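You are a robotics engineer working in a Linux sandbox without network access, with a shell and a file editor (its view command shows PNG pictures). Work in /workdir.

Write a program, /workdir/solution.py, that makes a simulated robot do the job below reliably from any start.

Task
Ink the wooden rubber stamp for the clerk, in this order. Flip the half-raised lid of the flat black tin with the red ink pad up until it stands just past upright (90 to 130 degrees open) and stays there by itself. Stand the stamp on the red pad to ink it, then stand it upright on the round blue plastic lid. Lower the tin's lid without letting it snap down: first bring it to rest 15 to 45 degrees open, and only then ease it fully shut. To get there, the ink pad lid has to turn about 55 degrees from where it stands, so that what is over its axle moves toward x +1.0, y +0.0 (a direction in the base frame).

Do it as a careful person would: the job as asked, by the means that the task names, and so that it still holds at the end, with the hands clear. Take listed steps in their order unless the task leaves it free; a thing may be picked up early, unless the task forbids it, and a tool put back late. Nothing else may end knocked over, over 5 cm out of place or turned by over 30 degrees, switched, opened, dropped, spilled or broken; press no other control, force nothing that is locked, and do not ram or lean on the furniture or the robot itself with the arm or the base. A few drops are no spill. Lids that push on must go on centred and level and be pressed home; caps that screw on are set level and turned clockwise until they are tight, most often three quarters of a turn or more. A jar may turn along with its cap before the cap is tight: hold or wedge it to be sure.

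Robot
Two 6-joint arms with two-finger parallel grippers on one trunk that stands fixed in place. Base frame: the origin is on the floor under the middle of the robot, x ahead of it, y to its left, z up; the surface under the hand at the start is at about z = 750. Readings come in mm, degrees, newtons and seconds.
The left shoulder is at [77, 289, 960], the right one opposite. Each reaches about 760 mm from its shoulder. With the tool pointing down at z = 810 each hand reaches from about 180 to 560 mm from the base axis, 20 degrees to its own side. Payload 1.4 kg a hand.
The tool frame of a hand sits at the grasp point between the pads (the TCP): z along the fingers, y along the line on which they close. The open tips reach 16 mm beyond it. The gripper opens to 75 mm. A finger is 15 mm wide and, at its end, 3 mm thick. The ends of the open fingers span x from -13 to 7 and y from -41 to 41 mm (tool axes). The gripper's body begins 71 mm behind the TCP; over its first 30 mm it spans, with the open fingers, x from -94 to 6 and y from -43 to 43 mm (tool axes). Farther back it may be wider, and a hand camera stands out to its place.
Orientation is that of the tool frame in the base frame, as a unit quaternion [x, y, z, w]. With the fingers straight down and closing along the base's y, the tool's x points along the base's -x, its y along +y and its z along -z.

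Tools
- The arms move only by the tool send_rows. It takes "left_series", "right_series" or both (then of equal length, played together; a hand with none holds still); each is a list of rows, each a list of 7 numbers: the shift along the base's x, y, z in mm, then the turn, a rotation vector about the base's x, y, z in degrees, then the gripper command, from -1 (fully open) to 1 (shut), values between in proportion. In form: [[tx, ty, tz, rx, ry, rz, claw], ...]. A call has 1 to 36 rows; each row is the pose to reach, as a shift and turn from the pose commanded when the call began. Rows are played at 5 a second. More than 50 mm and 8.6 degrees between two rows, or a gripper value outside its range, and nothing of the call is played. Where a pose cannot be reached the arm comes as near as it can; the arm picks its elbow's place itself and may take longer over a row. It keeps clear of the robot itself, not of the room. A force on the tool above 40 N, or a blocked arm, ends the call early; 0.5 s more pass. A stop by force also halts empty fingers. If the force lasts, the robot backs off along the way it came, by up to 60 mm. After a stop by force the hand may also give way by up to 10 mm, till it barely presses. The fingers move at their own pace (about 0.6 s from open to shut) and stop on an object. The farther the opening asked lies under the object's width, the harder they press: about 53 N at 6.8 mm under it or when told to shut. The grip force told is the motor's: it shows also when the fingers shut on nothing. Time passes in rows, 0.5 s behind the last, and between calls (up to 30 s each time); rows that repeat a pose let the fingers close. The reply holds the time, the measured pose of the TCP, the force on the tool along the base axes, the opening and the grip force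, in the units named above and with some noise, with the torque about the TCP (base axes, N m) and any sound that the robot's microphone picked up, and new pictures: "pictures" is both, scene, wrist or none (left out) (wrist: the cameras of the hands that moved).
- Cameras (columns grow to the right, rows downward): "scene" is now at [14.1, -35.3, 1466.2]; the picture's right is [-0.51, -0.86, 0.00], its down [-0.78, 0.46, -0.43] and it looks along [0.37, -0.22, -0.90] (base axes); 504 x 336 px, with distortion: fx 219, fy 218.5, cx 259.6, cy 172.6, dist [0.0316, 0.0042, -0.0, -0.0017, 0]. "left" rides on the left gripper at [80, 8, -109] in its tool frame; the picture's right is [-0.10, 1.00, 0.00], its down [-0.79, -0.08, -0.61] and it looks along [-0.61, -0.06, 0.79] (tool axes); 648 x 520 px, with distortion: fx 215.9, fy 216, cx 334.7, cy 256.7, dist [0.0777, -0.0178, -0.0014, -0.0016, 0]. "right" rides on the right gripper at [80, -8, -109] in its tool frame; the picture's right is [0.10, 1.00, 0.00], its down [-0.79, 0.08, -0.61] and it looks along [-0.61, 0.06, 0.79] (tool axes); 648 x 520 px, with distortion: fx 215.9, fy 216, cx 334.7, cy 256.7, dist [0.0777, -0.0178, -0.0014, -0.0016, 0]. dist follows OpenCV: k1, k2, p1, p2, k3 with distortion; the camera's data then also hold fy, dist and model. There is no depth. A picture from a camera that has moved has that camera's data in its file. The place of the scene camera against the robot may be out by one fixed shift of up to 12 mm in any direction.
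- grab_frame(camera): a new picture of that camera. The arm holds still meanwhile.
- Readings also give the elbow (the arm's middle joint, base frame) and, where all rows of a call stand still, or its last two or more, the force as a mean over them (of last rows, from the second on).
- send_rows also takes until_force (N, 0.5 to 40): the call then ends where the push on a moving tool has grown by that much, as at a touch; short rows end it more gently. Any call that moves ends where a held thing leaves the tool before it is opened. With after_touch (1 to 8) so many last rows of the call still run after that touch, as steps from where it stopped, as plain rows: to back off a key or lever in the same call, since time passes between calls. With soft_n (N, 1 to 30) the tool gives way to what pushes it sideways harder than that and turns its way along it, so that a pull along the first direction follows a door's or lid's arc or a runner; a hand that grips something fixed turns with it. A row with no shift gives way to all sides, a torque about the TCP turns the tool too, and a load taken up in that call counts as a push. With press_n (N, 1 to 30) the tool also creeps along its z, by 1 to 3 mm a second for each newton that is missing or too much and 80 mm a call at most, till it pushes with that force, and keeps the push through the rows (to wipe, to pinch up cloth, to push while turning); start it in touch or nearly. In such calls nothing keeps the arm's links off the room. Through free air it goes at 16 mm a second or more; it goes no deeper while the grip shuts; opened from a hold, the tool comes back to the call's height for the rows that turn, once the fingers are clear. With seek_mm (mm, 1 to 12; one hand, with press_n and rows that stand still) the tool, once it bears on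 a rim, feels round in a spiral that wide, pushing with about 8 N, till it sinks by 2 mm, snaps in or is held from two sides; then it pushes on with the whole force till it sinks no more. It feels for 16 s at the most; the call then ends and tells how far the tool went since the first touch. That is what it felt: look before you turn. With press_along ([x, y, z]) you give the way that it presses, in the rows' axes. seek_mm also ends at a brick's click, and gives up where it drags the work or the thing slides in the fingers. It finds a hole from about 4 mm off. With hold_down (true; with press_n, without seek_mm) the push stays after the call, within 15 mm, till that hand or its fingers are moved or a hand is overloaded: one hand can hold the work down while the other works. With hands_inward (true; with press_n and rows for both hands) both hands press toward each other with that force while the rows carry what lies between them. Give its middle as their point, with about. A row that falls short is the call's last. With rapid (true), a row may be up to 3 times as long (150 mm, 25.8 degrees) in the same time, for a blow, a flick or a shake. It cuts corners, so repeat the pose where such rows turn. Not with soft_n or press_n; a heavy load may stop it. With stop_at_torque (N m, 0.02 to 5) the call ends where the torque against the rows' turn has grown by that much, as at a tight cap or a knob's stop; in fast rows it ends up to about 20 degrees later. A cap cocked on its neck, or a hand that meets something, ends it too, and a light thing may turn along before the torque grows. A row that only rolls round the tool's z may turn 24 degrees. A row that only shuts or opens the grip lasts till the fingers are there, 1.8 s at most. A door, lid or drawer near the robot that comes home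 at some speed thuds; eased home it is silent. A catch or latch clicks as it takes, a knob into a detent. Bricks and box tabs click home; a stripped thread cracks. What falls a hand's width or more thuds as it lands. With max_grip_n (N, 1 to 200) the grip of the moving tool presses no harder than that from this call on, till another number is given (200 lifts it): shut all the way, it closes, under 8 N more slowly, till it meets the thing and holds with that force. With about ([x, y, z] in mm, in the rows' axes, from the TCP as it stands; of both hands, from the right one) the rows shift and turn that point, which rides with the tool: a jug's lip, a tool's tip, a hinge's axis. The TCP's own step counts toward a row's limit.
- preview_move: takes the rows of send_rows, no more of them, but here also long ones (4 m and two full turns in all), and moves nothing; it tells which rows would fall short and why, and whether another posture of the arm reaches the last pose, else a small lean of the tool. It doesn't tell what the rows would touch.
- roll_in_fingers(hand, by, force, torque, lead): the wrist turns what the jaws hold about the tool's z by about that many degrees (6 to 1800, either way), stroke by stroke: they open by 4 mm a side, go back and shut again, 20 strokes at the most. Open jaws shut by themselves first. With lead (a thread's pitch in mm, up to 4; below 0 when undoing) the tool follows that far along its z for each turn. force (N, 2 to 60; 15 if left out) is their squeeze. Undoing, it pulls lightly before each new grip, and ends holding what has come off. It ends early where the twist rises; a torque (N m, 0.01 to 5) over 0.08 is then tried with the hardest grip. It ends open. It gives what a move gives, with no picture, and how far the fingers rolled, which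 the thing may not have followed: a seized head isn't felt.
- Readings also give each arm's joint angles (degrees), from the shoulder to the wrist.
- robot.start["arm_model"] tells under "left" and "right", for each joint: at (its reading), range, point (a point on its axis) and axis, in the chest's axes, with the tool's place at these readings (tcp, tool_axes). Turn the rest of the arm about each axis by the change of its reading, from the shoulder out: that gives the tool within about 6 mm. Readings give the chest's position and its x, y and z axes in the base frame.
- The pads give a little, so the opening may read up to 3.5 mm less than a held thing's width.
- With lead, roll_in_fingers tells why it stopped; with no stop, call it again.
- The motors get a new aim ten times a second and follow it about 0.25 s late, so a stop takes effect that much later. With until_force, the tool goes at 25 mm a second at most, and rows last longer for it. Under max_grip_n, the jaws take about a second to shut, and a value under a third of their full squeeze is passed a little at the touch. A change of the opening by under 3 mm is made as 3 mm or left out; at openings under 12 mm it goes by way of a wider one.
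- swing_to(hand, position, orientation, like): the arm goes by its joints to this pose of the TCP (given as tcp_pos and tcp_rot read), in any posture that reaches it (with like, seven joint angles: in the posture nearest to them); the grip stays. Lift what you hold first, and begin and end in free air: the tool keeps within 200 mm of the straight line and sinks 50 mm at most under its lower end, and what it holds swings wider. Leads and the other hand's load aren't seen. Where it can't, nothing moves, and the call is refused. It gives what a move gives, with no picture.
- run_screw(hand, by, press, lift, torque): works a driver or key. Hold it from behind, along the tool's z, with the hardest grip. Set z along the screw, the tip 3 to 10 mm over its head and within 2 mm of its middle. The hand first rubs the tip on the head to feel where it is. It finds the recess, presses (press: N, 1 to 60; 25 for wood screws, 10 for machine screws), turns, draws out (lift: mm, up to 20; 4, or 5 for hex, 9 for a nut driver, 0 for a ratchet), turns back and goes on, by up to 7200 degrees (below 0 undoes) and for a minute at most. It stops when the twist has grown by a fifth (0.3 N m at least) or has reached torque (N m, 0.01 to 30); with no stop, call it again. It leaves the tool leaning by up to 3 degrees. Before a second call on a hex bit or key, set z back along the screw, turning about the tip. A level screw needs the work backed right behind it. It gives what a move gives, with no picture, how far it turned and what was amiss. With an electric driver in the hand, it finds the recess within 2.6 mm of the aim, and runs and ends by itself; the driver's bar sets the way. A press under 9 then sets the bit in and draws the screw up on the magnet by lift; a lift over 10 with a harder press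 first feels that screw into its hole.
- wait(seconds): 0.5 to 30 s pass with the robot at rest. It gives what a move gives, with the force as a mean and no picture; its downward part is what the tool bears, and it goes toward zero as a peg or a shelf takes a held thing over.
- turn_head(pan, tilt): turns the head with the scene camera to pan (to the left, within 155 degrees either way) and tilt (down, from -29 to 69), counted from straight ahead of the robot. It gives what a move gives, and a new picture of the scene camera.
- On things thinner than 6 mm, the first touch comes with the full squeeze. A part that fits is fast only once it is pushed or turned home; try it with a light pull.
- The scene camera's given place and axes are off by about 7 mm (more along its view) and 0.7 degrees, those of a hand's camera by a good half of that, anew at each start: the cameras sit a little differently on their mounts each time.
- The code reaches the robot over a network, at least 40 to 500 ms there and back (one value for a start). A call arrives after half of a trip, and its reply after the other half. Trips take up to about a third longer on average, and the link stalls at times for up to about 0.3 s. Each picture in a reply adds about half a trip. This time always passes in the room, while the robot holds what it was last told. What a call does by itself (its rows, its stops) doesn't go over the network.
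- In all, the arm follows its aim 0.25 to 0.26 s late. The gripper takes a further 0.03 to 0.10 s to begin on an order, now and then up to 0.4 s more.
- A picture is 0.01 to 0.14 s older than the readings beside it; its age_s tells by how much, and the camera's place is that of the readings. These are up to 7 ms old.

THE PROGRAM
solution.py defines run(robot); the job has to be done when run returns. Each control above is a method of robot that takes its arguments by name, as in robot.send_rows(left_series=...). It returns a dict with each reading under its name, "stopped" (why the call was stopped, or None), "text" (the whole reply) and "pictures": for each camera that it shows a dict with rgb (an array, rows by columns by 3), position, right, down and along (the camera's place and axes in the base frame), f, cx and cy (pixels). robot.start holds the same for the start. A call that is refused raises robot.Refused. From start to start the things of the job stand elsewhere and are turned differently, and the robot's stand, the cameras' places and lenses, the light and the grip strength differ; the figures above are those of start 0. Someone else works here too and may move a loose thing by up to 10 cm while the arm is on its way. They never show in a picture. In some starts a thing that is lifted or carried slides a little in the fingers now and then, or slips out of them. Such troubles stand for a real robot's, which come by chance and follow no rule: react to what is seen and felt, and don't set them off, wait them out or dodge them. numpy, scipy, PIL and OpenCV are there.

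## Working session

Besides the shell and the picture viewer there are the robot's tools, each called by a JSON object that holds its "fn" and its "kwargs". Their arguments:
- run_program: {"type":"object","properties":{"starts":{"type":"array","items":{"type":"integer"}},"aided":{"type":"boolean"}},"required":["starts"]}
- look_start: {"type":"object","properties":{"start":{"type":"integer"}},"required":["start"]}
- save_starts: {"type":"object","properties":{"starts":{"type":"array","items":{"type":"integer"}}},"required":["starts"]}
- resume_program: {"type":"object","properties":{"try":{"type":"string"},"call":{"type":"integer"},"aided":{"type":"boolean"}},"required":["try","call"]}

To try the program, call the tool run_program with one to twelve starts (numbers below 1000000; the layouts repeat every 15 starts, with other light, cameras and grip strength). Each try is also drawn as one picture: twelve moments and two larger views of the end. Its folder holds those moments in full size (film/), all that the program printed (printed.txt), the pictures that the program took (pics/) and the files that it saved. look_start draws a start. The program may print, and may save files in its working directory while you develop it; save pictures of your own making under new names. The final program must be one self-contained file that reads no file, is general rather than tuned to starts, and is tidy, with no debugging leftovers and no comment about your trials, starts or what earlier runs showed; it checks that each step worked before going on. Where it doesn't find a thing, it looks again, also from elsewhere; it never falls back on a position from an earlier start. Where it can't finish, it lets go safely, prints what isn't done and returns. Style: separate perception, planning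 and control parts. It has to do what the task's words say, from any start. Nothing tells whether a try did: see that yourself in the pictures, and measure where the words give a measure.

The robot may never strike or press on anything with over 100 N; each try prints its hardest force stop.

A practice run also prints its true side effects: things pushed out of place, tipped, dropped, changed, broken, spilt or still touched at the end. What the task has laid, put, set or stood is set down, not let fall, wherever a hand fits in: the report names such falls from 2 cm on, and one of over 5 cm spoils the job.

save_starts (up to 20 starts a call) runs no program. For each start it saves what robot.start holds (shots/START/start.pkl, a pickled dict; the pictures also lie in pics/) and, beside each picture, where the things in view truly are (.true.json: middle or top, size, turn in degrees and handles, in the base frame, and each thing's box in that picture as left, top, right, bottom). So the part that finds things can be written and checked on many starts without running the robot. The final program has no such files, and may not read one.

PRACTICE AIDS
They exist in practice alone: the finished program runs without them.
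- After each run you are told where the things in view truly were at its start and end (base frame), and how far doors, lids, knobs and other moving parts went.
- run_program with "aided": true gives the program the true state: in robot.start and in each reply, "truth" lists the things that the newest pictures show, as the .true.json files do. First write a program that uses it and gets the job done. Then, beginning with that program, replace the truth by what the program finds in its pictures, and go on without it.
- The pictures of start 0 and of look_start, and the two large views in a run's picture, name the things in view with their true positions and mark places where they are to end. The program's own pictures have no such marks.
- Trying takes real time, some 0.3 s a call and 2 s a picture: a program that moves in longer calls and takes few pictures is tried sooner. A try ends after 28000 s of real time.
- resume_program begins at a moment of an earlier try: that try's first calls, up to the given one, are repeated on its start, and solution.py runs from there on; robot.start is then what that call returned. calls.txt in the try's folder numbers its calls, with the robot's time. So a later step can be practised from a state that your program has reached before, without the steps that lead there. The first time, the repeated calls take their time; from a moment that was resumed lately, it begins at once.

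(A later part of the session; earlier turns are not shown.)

```bash
cd /workdir; sed -n 830,1230p solution.py
```

```text
Push = namedtuple('Push', 'hand axes opening end raising')
Grasp = namedtuple('Grasp', 'hand axes opening')
Site = namedtuple('Site', 'name point yaw penalty upright', defaults=(0.0, True))
Delivery = namedtuple('Delivery', 'site path opening cost')

CAMERA = np.array([80.0, 0.0, -109.0])
GRIP_POINT = np.array([-3.0, 0.0, 0.0])
SIGHT = np.c_[np.linspace(GRIP_POINT, CAMERA, 14)[2:], np.full(12, 5.0)]


def finger_points(opening, steps=(10, 6, 2)):
    """Points along the fingers' edges, in the tool's frame."""
    points = []
    for side in (1, -1):
        for index, count in enumerate(steps):
            near, far = np.array(finger_cut(index, side)), np.array(finger_cut(index + 1, side))
            points += [near + k / count * (far - near) + side * opening / 2 * Y_AXIS for k in range(count)]
    return np.concatenate(points)


def hand_balls(opening, held=None):
    """The hand and the stamp that it holds as balls: x, y, z, radius in the tool's frame."""
    points = finger_points(opening, (4, 3, 2))
    if held is not None:
        points = np.r_[points, put(held, np.stack(grid((-32, -16, 0, 16, 32), (-13, 13), (-63, -44)), -1))]
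    body = [(x, y, -88, 22) for x in (-76, -44, -12) for y in (-42, 0, 42)]
    body += [(-44, 0, -130, 36), (-44, 0, -175, 38), (-44, 0, -225, 48), (-44, 0, -275, 48)]
    body += [(40, 0, -115, 24), (*CAMERA, 34)]
    return np.r_[np.c_[points, np.zeros(len(points))], body]


def box_gap(points, frame, low, high):
    local = (points - place_of(frame)) @ axes_of(frame)
    beyond = np.maximum(np.subtract(low, local), local - high)
    return length(np.maximum(beyond, 0)) + np.minimum(beyond.max(-1), 0)


def drum_gap(points, frame, radius, low, high):
    local = (points - place_of(frame)) @ axes_of(frame)
    beyond = np.stack([length(local[..., :2]) - radius, np.maximum(low - local[..., 2], local[..., 2] - high)], -1)
    return length(np.maximum(beyond, 0)) + np.minimum(beyond.max(-1), 0)


def gaps(belief, points, skip=()):
    """How far points are from the table and from what is on it.

    Away from the things of the job the desk is taken to be cluttered."""
    found, area = {'table': points[..., 2] - belief.table}, list(belief.picked_at)
    if 'tin' in belief.known:
        found['tin'] = box_gap(points, belief.tin, (-37, -55, 0), (38, 55, PAD_HEIGHT))
        found['lid'] = box_gap(points, lid_pose(belief.tin, belief.lid_angle),
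                               (-LID_LENGTH, -55, LID_INSIDE), (0, 55, LID_OUTSIDE))
        area += list(put(belief.tin, [(-150, 0, 0), (80, 0, 0)]))
    if 'blue' in belief.known:
        found['blue'] = drum_gap(points, belief.blue, BLUE_RADIUS, 0, BLUE_HEIGHT)
        area.append(place_of(belief.blue))
    if 'stamp' in belief.known and not belief.holder:
        found['block'] = box_gap(points, belief.stamp, (-32, -13, -KNOB_HEIGHT), (32, 13, -43))
        found['handle'] = drum_gap(points, belief.stamp, KNOB_RADIUS, -43, KNOB_RADIUS)
        area.append(place_of(belief.stamp))
    found['clutter'] = found['table'] - 95
    if area:
        outwards = apply(turn_about(UP, np.arange(0, 360, 30)), X_AXIS).T
        bounds = (np.r_[area, np.array(area) - 150 * X_AXIS] @ outwards).max(0)
        found['clutter'] = np.maximum(found['clutter'], 115 - (points @ outwards - bounds).max(-1))
    return np.min([gap for name, gap in found.items() if name not in skip], 0)


class Planner:
    """Chooses poses and paths of a hand's tool, as it truly has to stand."""

    LEAST_ROOM, LEAST_GAP = 3.0, 3.5
    MOST_TWIST = 30.0
    CARRY_HEIGHT = 17.0
    OPENINGS = (56, 0), (43, 4)

    def __init__(self, eyes):
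        self.eyes, self.kinematics = eyes, eyes.kinematics
        self.shunned = {hand: [] for hand in HANDS}

    @property
    def belief(self):
        return self.eyes.belief

    def room(self, hand, tools):
        return self.kinematics[hand].room(self.kinematics[hand].inverse(self.eyes.read_tool(hand, tools)))

    def gap(self, tools, balls, skip=()):
        return (gaps(self.belief, put(tools, balls[:, :3]), skip) - balls[:, 3]).min(-1)

    def cost(self, hand, paths, balls, skip=()):
        """Per path: grows towards joint limits and obstacles, and is endless at them.

        Paths by poses at which trouble came cost more, so that a step is tried in another way."""
        room = self.room(hand, paths).min(-1)
        gap = np.zeros(room.shape)
        reached = room > self.LEAST_ROOM
        if reached.any():
            gap[reached] = self.gap(paths[reached], balls, skip).min(-1)
        fine = reached & (gap > self.LEAST_GAP)
        cost = np.where(fine, 60 / np.clip(room, 1, 25) + 120 / np.clip(gap, 1, 30), np.inf)
        for tool in self.shunned[hand]:
            miss = difference(paths, tool)
            cost += 15 * ((length(miss[..., :3]) < 50) & (length(miss[..., 3:]) < 15)).any(-1)
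        return cost

    def bearing(self, hand, point):
        return heading(point - self.kinematics[hand].points[0])

    def distance(self, hand, point):
        return length(point - self.kinematics[hand].points[0])

    # Free moves and views

    def rest(self, hand):
        """Drawn in beside the work, high over the table."""
        base = self.kinematics[hand].points[0]
        return pose((base[0] + 190, base[1] + 20 * np.sign(base[1]), self.belief.table + 250),
                    tool_axes(-25 * np.sign(base[1]), 0))

    def above(self, hand, tool):
        """Straight up from a pose to over the things, as far as the arm reaches."""
        tools = shifted(tool, np.linspace(0, max(self.belief.table + 135 - place_of(tool)[2], 0), 10)[:, None] * UP)
        reached = self.room(hand, tools) > 1
        return tools[np.flatnonzero(reached)[-1]] if reached.any() else tool

    def route(self, hand, start, end, opening):
        """A path by the joints, over the lowest arch that keeps clear."""
        arm, balls, ends = self.kinematics[hand], hand_balls(opening), np.array([start, end])
        limits = np.c_[arm.limits[:, 0] + 2, arm.limits[:, 1] - 2]
        limits[2, 0] = 20
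        best, heights = None, place_of(ends)[:, 2:]
        for lift in (0, 30, 60, 100, 150):
            tops = shifted(ends, np.maximum(heights.min() + lift - heights, lift / 2) * UP)
            stops = np.clip(arm.inverse(self.eyes.read_tool(hand, np.array([start, *tops, end]))), *limits.T)
            angles = np.concatenate([np.linspace(a, b, count) for a, b, count in zip(stops, stops[1:], (5, 24, 5))])
            path = self.eyes.true_tool(hand, arm.forward(angles)[0])
            path[0], path[-1] = start, end
            gap = self.gap(path, balls)
            wanted = np.min([gap[i] + 0.25 * length(place_of(path) - place_of(path[i])) for i in (0, -1)], 0)
            lack = (np.minimum(wanted, 35) - gap).max()
            if best is None or lack < best[0]:
                best = lack, path
            if lack < 2:
                break
        return best[1]

    def view(self, point, hands, used=()):
        """A hand and a pose that show a point from above, away from the poses used before."""
        swing, lean, far = grid(range(-45, 46, 15), range(0, 46, 15), (200, 240, 290, 350))
        sight, options = apply(turn_about(Y_AXIS, -18), UP), []
        for hand in hands:
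            axes = tool_axes(self.bearing(hand, point) + swing, lean)
            tools = pose(point - apply(axes, CAMERA + far[:, None] * sight), axes)
            cost = self.cost(hand, tools[:, None], hand_balls(FULL_OPENING)) + self.distance(hand, point) / 100
            cost += far / 40 + abs(lean - 10) / 15 + abs(swing) / 30
            cost[(place_of(tools)[:, 2] < self.belief.table + 130) | (place_of(tools)[:, 0] < 190)] = np.inf
            for other in used:
                cost += 20 * (length(put(tools, [CAMERA]) - put(other, [CAMERA]))[:, 0] < 90)
            options.append((cost.min(), hand, tools[cost.argmin()]))
        cost, hand, tool = min(options, key=lambda option: option[0])
        return (hand, tool) if np.isfinite(cost) else None

    def lookouts(self, near=None):
        """Points spread over the table within reach, the nearest to a place first."""
        points = np.stack(grid((330, 480, 620), range(-300, 301, 150), [self.belief.table]), -1)
        return points[np.argsort(length(points - (points.mean(0) if near is None else near)))]

    # The lid

    @staticmethod
    def touching(push, angles):
        """Poses in the tin's frame at which the fingers hold the lid at these angles.

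        Their tips stay a little short of its edge: inside it to raise it, outside to lower it."""
        lids = lid_pose(pose(), angles)
        own = np.swapaxes(axes_of(lids), -1, -2) @ push.axes[..., None, :, :]
        if push.raising:
            tip, short = (-4.2, 0, 16), np.interp(angles, (20, 50), (8, 18))[:, None]
        else:
            across = np.clip(own[..., 2:, 2], 0, 1)
            tip, short = (5, 0, 14.5), np.minimum(15, 24 * np.sqrt(1 - across ** 2))
            short = short + push.opening * (0.06 + abs(own[..., :1, 1]) / 2)
        tools = pose((short - LID_LENGTH) * X_AXIS - apply(own, np.array(tip)), own)
        x, _, z = np.moveaxis(put(tools, finger_points(push.opening, (24, 16))), -1, 0)
        if push.raising:
            face = np.where(x > 3 - LID_LENGTH, LID_OUTSIDE - 1.5, LID_INSIDE)
            shift = (face - z).min(-1, where=x > -LID_LENGTH, initial=99)
        else:
            shift = (LID_TOUCH - z).max(-1, where=x > -LID_LENGTH, initial=-99)
        return lids @ shifted(tools, shift[..., None] * UP)

    def stroke(self, push, steps=16):
        """The path of a push: over the lid, beside it, along its arc, beside it again, over it."""
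        start, sides = self.belief.lid_angle, []
        arc = self.touching(push, np.linspace(start, push.end, steps))
        for angle, tool in ((start, arc[..., 0, :, :]), (push.end, arc[..., -1, :, :])):
            if push.raising:
                beside, over = shifted(tool, -22 * X_AXIS), (-15, 0, 45)
            else:
                beside, over = shifted(tool, 15 * apply(turn_about(Y_AXIS, angle), UP) + 8 * UP), (0, 0, 35)
            sides.append(np.stack([beside, shifted(beside, over)], -3))
        return self.belief.tin @ np.concatenate([sides[0][..., ::-1, :, :], arc, sides[1]], -3)

    def push(self, end):
        """The hand, its axes in the tin's frame and its opening for turning the lid to an angle."""
        start = self.belief.lid_angle
        if end == 0:
            leans, liked, opening = range(10, 56, 5), 30, FULL_OPENING
        elif end < start:
            leans, liked, opening = np.arange(0, min(61, 168 - start), 5), 12, 0
        else:
            leans, liked, opening = range(35, 71, 5), 100 - start, 0
        bearing, lean = grid(range(-50, 51, 10), leans)
        pushes = Push(None, tool_axes(bearing, lean), opening, end, 0 < end > start)
        paths, touched = self.stroke(pushes, 5), ['lid'] if pushes.raising else ['lid', 'tin']
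        costs = {hand: self.cost(hand, paths, hand_balls(opening), touched) + abs(lean - liked) / 3
                 + (bearing / 18) ** 2 + self.distance(hand, place_of(self.belief.tin)) / 100 for hand in HANDS}
        hand = min(HANDS, key=lambda hand: costs[hand].min())
        if not np.isfinite(costs[hand].min()):
            raise Trouble('no hand gets at the lid')
        return pushes._replace(hand=hand, axes=pushes.axes[costs[hand].argmin()])

    def easing(self, hand, tool):
        """The turn of the last joint that takes the outer finger's tip just past the shut lid's top."""
        rolls = np.arange(-28, 28.1, 0.5)
        side = -np.copysign(1, dot(axes_of(tool)[:, 1], axes_of(self.belief.tin)[:, 0]))
        tips = put(self.kinematics[hand].rolled(tool, rolls), [(7, side * (FULL_OPENING / 2 + 1), 14.5)])
        return rolls[abs(tips[:, 0, 2] - (self.belief.table + HINGE[2] + LID_TOUCH - 0.3)).argmin()]

    # The stamp

    def site(self, name):
        """Where the knob is when the stamp stands on the tin's pad or on the blue lid, and its heading."""
        if name == 'tin':
            return Site(name, place_of(self.belief.tin) + (PAD_HEIGHT + KNOB_HEIGHT) * UP, self.belief['tin'][2] + 90)
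        return Site(name, place_of(self.belief.blue) + (BLUE_HEIGHT + KNOB_HEIGHT) * UP, None)

    def choices(self, goal, fallen):
        """Lists of sites, the best first: the goal, then free spots on the table to change the grasp at,
        then spots to lay a fallen stamp on with its handle towards the robot."""
        yield [goal]
        corners = np.array([place_of(self.belief.tin), place_of(self.belief.blue)])
        points = corners.mean(0) + np.stack(grid(*[range(-120, 121, 40)] * 2, [0]), -1)

        def free(spots, radius):
            return gaps(self.belief, spots + 10 * UP, ('table', 'block', 'handle')) > radius

        yield [Site('table', point + KNOB_HEIGHT * UP, goal.yaw, 40 + length(point - goal.point) / 20)
               for point in points[free(points, 45) & (abs(points - corners.mean(0)) < 100).all(1)]]
        if fallen:
            yield [Site('table', point + (KNOB_RADIUS + 1) * UP, 180, abs(point[0] - 420) / 10, False)
                   for point in points[free(points, 40) & free(points + 50 * X_AXIS, 45)]]

    def twist_cost(self, site, axes):
        """For a stamp with these axes that doesn't head as it should; far off, it has to be set down anew."""
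        if site.yaw is None:
            return np.zeros(axes.shape[:-2])
        axis, period = (0, 180) if site.upright else (2, 360)
        twist = abs(wrap(heading(axes[..., axis]) - site.yaw, period))
        return np.where(twist < self.MOST_TWIST, (twist / 9) ** 2, 25 + twist / 3)

    @staticmethod
    def approach(tools):
        """Straight paths down onto these poses of a grasp."""
        return line(shifted(tools, 70 * unit(UP - axes_of(tools)[..., 2])), tools, 3)

    def grasp(self, goal):
        """A grasp of the standing stamp's knob with which it can be stood on the goal, or nearer to it."""
        for sites in self.choices(goal, is_fallen(self.belief.stamp)):
            rated = []
            for cost, grasp in sorted(self._grasps(sites), key=lambda option: option[0])[:12]:
                tool = self.gripping(grasp)
                held = inv(tool) @ self.belief.stamp
                delivery = self._delivery(grasp.hand, self.hovering(tool, held), held, sites)
                if delivery:
                    rated.append((cost + delivery.cost, grasp))
                if len(rated) == 3:
                    break
            if rated:
                return min(rated, key=lambda option: option[0])[1]
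        raise Trouble('no hand gets at the stamp')

    def _grasps(self, sites):
        """For each hand and lean, the grasp that suits both ends of the move best, with its cost.

        A stamp that isn't upright is taken across its handle, and righted by changing the lean."""
        stamp = self.belief.stamp
        bearings, leans = np.arange(-130, 131, 10.0), np.arange(-65 if is_fallen(stamp) else 0, 66, 5.0)
        axes = tool_axes(*np.meshgrid(bearings, leans, indexing='ij'))
        turns, closing = (bearings - bearings[:, None])[..., None], axes[:, 0, :, 1]
        turned, askew = turn_about(UP, turns) @ axes_of(stamp), abs(closing @ axes_of(stamp)[:, 2])[:, None]
        tilts = np.rint(angle_about(closing, axes_of(stamp)[:, 2], UP) / 5).astype(int)[:, None]

        def costs(hand, knob, opening, skip):
            tools = self.around(knob, axes)
            paths = np.concatenate([self.approach(tools), shifted(tools, 32 * UP)[..., None, :, :]], -3)
            aside = abs(wrap(bearings - self.bearing(hand, knob)))[:, None]
            hidden = self.gap(tools, SIGHT, ('table', 'block', 'handle')) < 0
            return self.cost(hand, paths, hand_balls(opening), skip) + abs(leans - 20) / 15 + aside / 30 + 6 * hidden

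        for hand in HANDS:
            best = [(np.inf, None)] * len(leans)
            for opening, penalty in self.OPENINGS:
                picks = costs(hand, place_of(stamp), opening, ['handle']) + np.where(askew < 0.55, 20 * askew, np.inf)
                for site in sites if np.isfinite(picks.min()) else []:
                    places = costs(hand, site.point, opening, ['handle', 'block']) + site.penalty + penalty
                    places = np.pad(places, ((0, 0), (36, 36)), constant_values=np.inf)
                    places = places[:, np.arange(len(leans)) + 36 - site.upright * tilts].swapaxes(0, 1)
                    total = picks + (places + self.twist_cost(site, turned) + abs(turns) / 60).min(1)
                    for lean, first in enumerate(total.argmin(0)):
                        if total[first, lean] < best[lean][0]:
                            best[lean] = total[first, lean], Grasp(hand, axes[first, lean], opening)
            yield from (option for option in best if option[1])

    def around(self, knob, axes):
        """Poses with the fingers round the knob; a little higher if that lies on something."""
        lift = np.clip(self.belief.support(knob) + 23 - knob[2], 0, 10)
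        return pose(knob + lift * UP - apply(axes, GRIP_POINT), axes)

    def gripping(self, grasp):
        return self.around(place_of(self.belief.stamp), grasp.axes)

    @staticmethod
    def placing(site, axes, held):
        """Poses of the holding tool with the stamp on a site, tilted the least from these axes."""
        if site.upright:
            up = apply(axes, axes_of(held)[:, 2])
            axes = turn(unit(np.cross(up, UP)) * np.degrees(np.arccos(np.clip(up[..., 2:], -1, 1)))) @ axes
        return pose(site.point - apply(axes, place_of(held)), axes)

    def hovering(self, tool, held):
        """The holding tool at the height for carrying the stamp."""
        lowest = put(tool @ held, SOLE)[:, 2].min()
        return shifted(tool, (self.belief.table + PAD_HEIGHT + self.CARRY_HEIGHT - lowest) * UP)

    def delivery(self, hand, tool, held, goal):
        """How to bring the held stamp over the goal, or else over another site; None if there is no way."""
        options = (self._delivery(hand, tool, held, sites) for sites in self.choices(goal, is_fallen(tool @ held)))
        return next(filter(None, options), None)

    def _delivery(self, hand, tool, held, sites):
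        turns, options = np.arange(-150, 151, 5.0), []
        for site in sites:
            tools = self.placing(site, turn_about(UP, turns) @ axes_of(tool), held)
            paths = np.concatenate([self.approach(tools), shifted(tools, 22 * UP)[:, None]], 1)
            aside = abs(wrap(heading(axes_of(tools)[..., 1]) - 90 - self.bearing(hand, site.point)))
            base = site.penalty + self.twist_cost(site, axes_of(tools @ held)) + abs(turns) / 60 + aside / 30
            for opening, penalty in self.OPENINGS:
                cost = base + penalty + self.cost(hand, paths, hand_balls(opening), ('block', 'handle'))
                options.append((cost.min(), site, opening, tools[cost.argmin()]))
        for cost, site, opening, end in sorted(options, key=lambda option: option[0])[:4]:
            carried = np.isfinite(cost) and self._carry(hand, tool, self.hovering(end, held), held)
            if carried:
                return Delivery(site, carried[0], opening, carried[1])
        return None

    def _carry(self, hand, start, end, held):
        """A short way for the held stamp, round the lid rather than over it."""
        ring = apply(turn_about(UP, np.arange(0, 360, 45)), X_AXIS)
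        away, before = np.r_[[0 * UP], 40 * ring, 80 * ring], np.r_[[0 * UP], 105 * ring]
        away, before = np.repeat(away, len(before), 0), np.tile(before, (len(away), 1))
        balls, none = hand_balls(2 * KNOB_RADIUS, held), 0 * away
        for lift in (none, none + 85 * UP):
            stops = [shifted(start, by) for by in (none, lift, lift + away)]
            stops += [shifted(end, by) for by in (lift + before, lift, none)]
            paths = np.concatenate([line(a, b, steps) for a, b, steps in zip(stops, stops[1:], (1, 4, 14, 5, 1))], 1)
            places = place_of(paths)
            cost = self.cost(hand, paths, balls, ('block', 'handle')) + length(np.diff(places, axis=1)).sum(1) / 30
            if np.isfinite(cost.min()):
                midway = (length(places - place_of(start)) > 30) & (length(places - place_of(end)) > 30)
                beside = self.gap(paths, balls, ('table', 'tin', 'blue', 'block', 'handle'))
                cost += 250 / beside.clip(1).min(1, where=midway, initial=35) + lift.max() / 8
                return paths[cost.argmin()], cost.min()
        return None


# ======================================================================================
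# Control
# ======================================================================================

# Paces: mm and degrees per row.
BRISK, CAREFUL, SLOW = (28.0, 6.0), (13.0, 4.0), (3.5, 1.5)


def read_pose(reading, hand):
    return pose(reading[hand + '_tcp_pos'], Rotation.from_quat(reading[hand + '_tcp_rot']).as_matrix())


class Arm:
    """Moves one hand.

    Each soft joint trails its command by its sag and, against the way it turns, by its friction.
    Both are added to the command, and learnt from where the moves end."""

    MOST_ROWS = 36
    FRICTION = np.array([0.15, 0.6, 0.3, 0.3, 0.15, 0.15])

    def __init__(self, robot, hand, eyes):
        self.robot, self.hand, self.eyes = robot, hand, eyes
        self.kinematics = eyes.kinematics[hand]
```

```bash
cd /workdir; sed -n 1230,1640p solution.py
```

```text
        self.kinematics = eyes.kinematics[hand]
        self._note(robot.start)
        self.wanted, self.aim, self.claw = self.read, self.read, self._claw(self.opening)
        self.friction, self.sag, self.way = self.FRICTION, np.zeros(6), np.zeros(6)

    @property
    def tool(self):
        """Where the tool truly is."""
        return self.eyes.true_tool(self.hand, self.read)

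    def follow(self, path, pace):
        """Goes through poses, starting and ending gently."""
        reads = np.concatenate([[self.read], self.eyes.read_tool(self.hand, np.asarray(path))])
        steps = difference(reads[1:], reads[:-1])
        passed = np.r_[0, np.cumsum(np.maximum(length(steps[:, :3]) / pace[0], length(steps[:, 3:]) / pace[1]) + 1e-6)]
        speeds = np.r_[0.3, 0.7, np.ones(int(passed[-1])), 0.6, 0.3, 0.1]
        marks = np.interp(np.cumsum(speeds) / speeds.sum() * passed[-1], passed, np.arange(len(passed)))
        leg = np.minimum(marks.astype(int), len(steps) - 1)
        self._play(self._aims(nudged(reads[leg], (marks - leg)[:, None] * steps[leg])))
        if length(place_of(reads[-1]) - place_of(self.read)) > 6:
            self.pause(0.7)
        miss = np.clip(self.kinematics.inverse(reads[-1]) - self.kinematics.inverse(self.read), -0.6, 0.6)
        self.sag = np.clip(self.sag + 0.4 * miss, -2.5, 2.5)
        self.friction = np.clip(self.friction + 0.3 * miss * self.way, 0.6 * self.FRICTION, 2.2 * self.FRICTION)
        self.wanted = self.read

    def settle(self, target, within=2.0, rounds=5):
        """Goes on correcting until the tool is at the target."""
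        for _ in range(rounds):
            miss = difference(target, self.tool)
            if length(miss[:3]) < within and length(miss[3:]) < 0.7 * within:
                return
            self.follow([target], SLOW)
        if length(place_of(target) - place_of(self.tool)) > within + 6:
            raise Trouble('the hand is held back')

    def go(self, target, pace, within=2.0):
        self.follow([target], pace)
        self.settle(target, within)

    def sink(self, depth, per_row=0.3):
        """Lowers the command straight down, and tells how far the tool went."""
        before, rows = self.read, np.linspace(0, depth, int(np.ceil(depth / per_row)) + 1)[1:, None]
        self._play(self._aims(shifted(self.wanted, -rows * UP), self.wanted))
        return (place_of(before) - place_of(self.read))[2]

    def touch_down(self, expected, per_row):
        """Creeps straight down until something bears the tool, about as far down as expected."""
        stride, steps = 2.5, []
        while sum(steps) < expected + 22 and stride * len(steps) - sum(steps) < 25:
            steps.append(self.sink(stride, per_row))
            sunk, behind = sum(steps), stride * len(steps) - sum(steps)
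            if len(steps) > 1 and sum(steps[-2:]) < 0.6 * stride and (sunk > expected - 2.5 or behind > 14):
                return
        raise Trouble('nothing firm was felt under the hand')

    def roll(self, angle, per_row=0.5):
        """Turns the last joint alone, with the others slack: they would move the fingers in jerks."""
        rolls = np.linspace(0, angle, int(abs(angle) / per_row) + 2)
        self.way = 0.3 * self.way
        self._play(self._aims(self.kinematics.rolled(self.wanted, rolls), self.wanted))

    def grip(self, opening):
        """Sets the fingers, with the arm slack so that it neither pushes nor drifts."""
        self.claw, self.way = self._claw(opening), np.zeros(6)
        self._play(self._aims(np.array([self.read] * 3)))

    def pause(self, seconds):
        self._note(self.robot.wait(seconds=seconds))

    def picture(self):
        return Picture(self.robot.grab_frame(camera=self.hand)['pictures'][self.hand], self.hand, self.opening)

    @staticmethod
    def _claw(opening):
        return float(np.clip(1 - 2 * opening / FULL_OPENING, -1, 1))

    def _note(self, reading):
        self.read, self.opening = read_pose(reading, self.hand), reading[self.hand + '_grip_width']

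    def _aims(self, reads, start=None):
        """The commands that take the reading through these poses."""
        angles = self.kinematics.inverse(np.concatenate([[self.read if start is None else start], reads]))
        self.wanted, leads = reads[-1], []
        for step in np.diff(angles, axis=0):
            self.way = np.clip(self.way + step / 0.12, -1, 1)
            leads.append(self.sag + self.friction * self.way)
        return nudged(reads, apply(self.kinematics.jacobian(angles[1:]), np.array(leads)))

    def _play(self, aims):
        for part in np.array_split(aims, -(-len(aims) // self.MOST_ROWS)):
            rows = np.c_[difference(part, self.aim), np.full(len(part), self.claw)]
            try:
                reply = self.robot.send_rows(**{self.hand + '_series': rows.tolist()}, pictures='none')
            except self.robot.Refused as refusal:
                raise Trouble(f'a move was refused: {refusal}') from refusal
            self._note(reply)
            self.aim = part[-1]
            if reply['stopped']:
                self.aim = self._aims(self.read[None])[0]
                raise Trouble(f"a move was stopped: {reply['stopped']}")


# ======================================================================================
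# The job
# ======================================================================================

NAMES = {'tin': 'tin', 'blue': 'blue lid', 'stamp': 'stamp'}


class Job:
    """The steps of the task. Each is tried until a picture shows that it is done."""

    TRIES = 8

    def __init__(self, robot):
        start = robot.start
        reads = {hand: read_pose(start, hand) for hand in HANDS}
        self.eyes = Eyes(start, {hand: Kinematics(start, hand) for hand in HANDS}, reads, TABLE_HEIGHT)
        self.plan = Planner(self.eyes)
        self.arms = {hand: Arm(robot, hand, self.eyes) for hand in HANDS}
        self.arm = self.idle = self.arms['left']
        self.unsure, self.suspect = set(THINGS), set()
        for hand in HANDS:
            self.unsure -= self.eyes.see(Picture(start['pictures'][hand], hand, self.arms[hand].opening), self.unsure)

    @property
    def belief(self):
        return self.eyes.belief

    def run(self):
        steps = [('find the tin, the stamp and the blue lid', self.survey),
                 ('open the lid', lambda: self.set_lid(105, 95, 124)),
                 ('stand the stamp on the pad', lambda: self.stand_stamp('tin')),
                 ('stand the stamp on the blue lid', lambda: self.stand_stamp('blue')),
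                 ('lower the lid part way', lambda: self.set_lid(31, 17, 42)),
                 ('shut the lid', self.shut_lid),
                 ('see that the stamp still stands on the blue lid', self.review)]
        for index, (_, step) in enumerate(steps):
            if not self.attempt(step):
                print('Not done:', '; '.join(name for name, _ in steps[index:]))
                break
        else:
            print('Done.')
        if not self.attempt(self.clear_hands):
            print('Not done: clear the hands')

    def attempt(self, step):
        """Repeats a step until it tells that its aim is reached, getting free after any trouble."""
        troubles, stuck = 0, False
        for _ in range(self.TRIES):
            try:
                if stuck:
                    self.get_free()
                stuck = False
                if step():
                    return True
            except Trouble as trouble:
                print('Trouble:', trouble)
                troubles, stuck = troubles + 1, True
                if troubles > 1:
                    self.plan.shunned[self.arm.hand].append(self.arm.tool)
        return False

    # Moving about

    def use(self, hand):
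        """Makes this the working hand; the other one is drawn in."""
        working, other = self.arms[hand], self.arms['left' if hand == 'right' else 'right']
        if (self.arm, self.idle) != (working, other):
            self.arm = self.idle = other
            self.travel(self.plan.rest(other.hand))
            self.arm = working

    def travel(self, target):
        self.arm.follow(self.plan.route(self.arm.hand, self.arm.tool, target, self.arm.opening), BRISK)

    def get_free(self):
        """Lifts the hand off whatever it has met. Anything may have been moved meanwhile."""
        self.unsure, self.suspect = set(THINGS), set(THINGS)
        if self.belief.holder:
            self.arm.pause(0.5)
            if self.holds_stamp():
                self.arm.follow([self.plan.hovering(self.arm.tool, self.belief.stamp)], SLOW)
                return
            self.belief.let_go(self.arm.tool, (15, 15, 6, 6, 6, 15))
        self.arm.follow([self.plan.above(self.arm.hand, self.arm.tool)], CAREFUL)

    def clear_hands(self):
        if self.belief.holder:
            self.set_down()
        for self.arm in self.arms.values():
            self.travel(self.plan.rest(self.arm.hand))
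        return True

    # Looking

    def place(self, thing):
        return place_of(getattr(self.belief, thing))

    def look(self, *wanted, arm=None):
        self.unsure |= set(wanted)
        seen = self.eyes.see((arm or self.arm).picture(), self.unsure)
        self.unsure -= seen
        return seen

    def inspect(self, thing):
        """Sees a thing from above: where it is believed to be, else all over the table."""
        points, used = self.plan.lookouts(), []
        if thing in self.belief.known:
            points = [self.place(thing)] * 3 + list(self.plan.lookouts(self.place(thing)))
        for point in points:
            view = self.plan.view(point, HANDS, used)
            if view:
                used.append(view[1])
                self.use(view[0])
                self.travel(view[1])
                if thing in self.look(thing):
                    self.suspect.discard(thing)
                    return
        raise Trouble(f'the {NAMES[thing]} is nowhere to be seen')

    def locate(self, *things):
        """Finds those of the things whose place is in doubt; after any trouble, it sees them from above."""
        if self.unsure & set(things):
            self.look()
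        for thing in things:
            if thing in self.unsure | self.suspect:
                self.inspect(thing)

    def confirm(self, *things):
        self.unsure |= set(things)
        self.locate(*things)

    def expect(self, thing):
        """Looks again to make sure that a thing is where it was; with the other hand if it is hidden."""
        before = self.place(thing)
        if thing not in self.look(thing):
            if self.eyes.in_view(thing):
                raise Trouble(f'the {NAMES[thing]} is not to be seen where it was')
            self.look(arm=self.idle)
        if length(self.place(thing) - before) > 15:
            raise Trouble(f'the {NAMES[thing]} has been moved')

    def survey(self):
        self.inspect('stamp')
        self.locate('blue')
        self.inspect('tin')
        return True

    def review(self):
        self.inspect('stamp')
        return self.stand_stamp('blue')

    # The lid

    def measure_lid(self):
        """The lid's angle, from a picture that shows it well."""
        self.confirm('tin')
        if self.belief.spread('tin')[3] > 2:
            self.inspect('tin')
        return self.belief.lid_angle

    def set_lid(self, angle, lowest, highest):
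        """Brings the lid to rest, by itself, between two angles."""
        self.locate('tin')
        if not lowest < self.belief.lid_angle < highest:
            self.turn_lid(angle)
        self.arm.pause(1.5)
        return lowest < self.measure_lid() < highest

    def shut_lid(self):
        self.locate('tin')
        self.turn_lid(0)
        return self.measure_lid() < 3

    def turn_lid(self, angle):
        push = self.plan.push(angle)
        self.use(push.hand)
        self.arm.grip(push.opening)
        self.travel(self.plan.stroke(push)[0])
        self.expect('tin')
        self.arm.settle(self.plan.stroke(push)[0], 5)
        self.arm.go(self.plan.stroke(push)[1], CAREFUL, 5)
        self.expect('tin')
        path = self.plan.stroke(push)
        self.arm.settle(path[1], 3)
        self.belief.expect_lid(angle, 9)
        if angle:
            self.arm.follow(path[2:-2], SLOW)
        else:
            self.ease_home(path[2:-2])
        self.arm.follow(path[-2:], CAREFUL)

    def ease_home(self, arc):
        """Follows the arc until the lid is nearly shut, rolls it home with one finger and feels that it is."""
        shut = place_of(arc[-1])[2]
        self.arm.follow([*arc[place_of(arc)[:, 2] > shut + 8.5], shifted(arc[-1], 6.5 * UP)], SLOW)
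        for _ in range(8):
            if place_of(self.arm.tool)[2] > shut + 5.9:
                self.arm.sink(1.0)
        self.arm.roll(self.plan.easing(self.arm.hand, self.arm.tool))
        self.arm.touch_down(0, 0.3)

    # The stamp

    def stands_on(self, name):
        """Whether the stamp stands upright, with its whole sole on the pad or the blue lid."""
        sole, middle = put(self.belief.stamp, SOLE), self.plan.site(name).point - KNOB_HEIGHT * UP
        if abs(sole[:, 2] - middle[2]).max() > 4:
            return False
        if name == 'tin':
            return (abs(put(inv(self.belief.tin), sole)[:, :2]) < (30, 49)).all()
        return (length(sole - middle) < BLUE_RADIUS - 8).all()

    def stand_stamp(self, name):
        if not self.belief.holder:
            self.locate('stamp', name)
            if not self.stands_on(name):
                self.pick_stamp(name)
        if self.belief.holder:
            self.put_stamp(name)
        self.arm.pause(1.0)
        self.confirm('stamp', name)
        return self.stands_on(name)

    def pick_stamp(self, goal):
        grasp = self.plan.grasp(self.plan.site(goal))
        self.use(grasp.hand)
        self.arm.grip(grasp.opening)
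        self.travel(self.plan.approach(self.plan.gripping(grasp))[0])
        self.expect('stamp')
        path = self.plan.approach(self.plan.gripping(grasp))
        self.arm.settle(path[0], 5)
        self.arm.follow(path[1:], CAREFUL)
        self.expect('stamp')
        self.arm.settle(self.plan.gripping(grasp), 2.5)
        self.arm.grip(0)
        self.arm.pause(0.5)
        if abs(self.arm.opening - 2 * KNOB_RADIUS) > 8:
            self.arm.grip(grasp.opening)
            raise Trouble('the fingers missed the knob')
        self.belief.take_hold(self.arm.hand, self.arm.tool)
        self.arm.go(self.plan.hovering(self.arm.tool, self.belief.stamp), SLOW, 4)

    def holds_stamp(self):
        return self.arm.opening > 8

    def check_hold(self, goal=None):
        """Sees how the stamp sits in the fingers now; searches with both hands for what should show but doesn't."""
        if not self.holds_stamp():
            raise Trouble('the stamp has slipped out of the fingers')
        self.belief.fade('stamp', 1.0, (2, 0.3, 2, 1.5, 4, 2))
        unseen = {'tin', 'blue'} - self.look('stamp')
        missing = {thing for thing in unseen if thing == goal or self.eyes.in_view(thing)}
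        for arm in (self.arm, self.idle):
            if missing:
                missing -= self.look(*missing, arm=arm)

    def put_stamp(self, goal):
        """Stands the held stamp on the goal, or else somewhere on the way there."""
        self.check_hold()
        for _ in range(self.TRIES):
            delivery = self.plan.delivery(self.arm.hand, self.arm.tool, self.belief.stamp, self.plan.site(goal))
            if not delivery:
                break
            if self.deliver(delivery):
                return self.set_down(delivery.opening)
        return self.set_down()

    def carry(self, path):
        """Carries the stamp a short way at a time, as long as the things stay where they are."""
        before = np.array([self.place('tin'), self.place('blue')])
        for leg in legs(path, 50):
            self.arm.follow(leg, CAREFUL)
            self.check_hold()
            if length([self.place('tin'), self.place('blue')] - before).max() > 12:
                return False
        return True

    def deliver(self, delivery):
        """Brings the stamp to just over its site. Gives up if a thing moves or the stamp slides."""
        site, end = delivery.site, delivery.path[-1]
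        if not self.carry(delivery.path):
            return False
        self.arm.settle(end, 5)
        if site.name in THINGS:
            self.check_hold(site.name)
            site = self.plan.site(site.name)
        target = self.plan.placing(site, axes_of(end), self.belief.stamp)
        if length(site.point - delivery.site.point) > 12 or length(difference(target, end)[3:]) > 10:
            return False
        self.arm.go(shifted(target, 7 * UP), SLOW, 3)
        self.check_hold()
        if length(difference(self.plan.placing(site, axes_of(target), self.belief.stamp), target)) < 7:
            return True
        self.arm.go(self.plan.hovering(self.arm.tool, self.belief.stamp), SLOW, 4)
        return False

    def set_down(self, opening=50):
        """Lowers the held stamp until it is borne, and lets go of it."""
        sole = put(self.arm.tool @ self.belief.stamp, SOLE)
        self.arm.touch_down(min(corner[2] - self.belief.support(corner) for corner in sole), 0.7)
        self.belief.let_go(self.arm.tool, (3, 3, 1.5, 1, 1, 4))
        self.arm.grip(opening)
        self.arm.follow(self.plan.approach(self.arm.tool)[::-1], CAREFUL)


def run(robot):
    Job(robot).run()
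```

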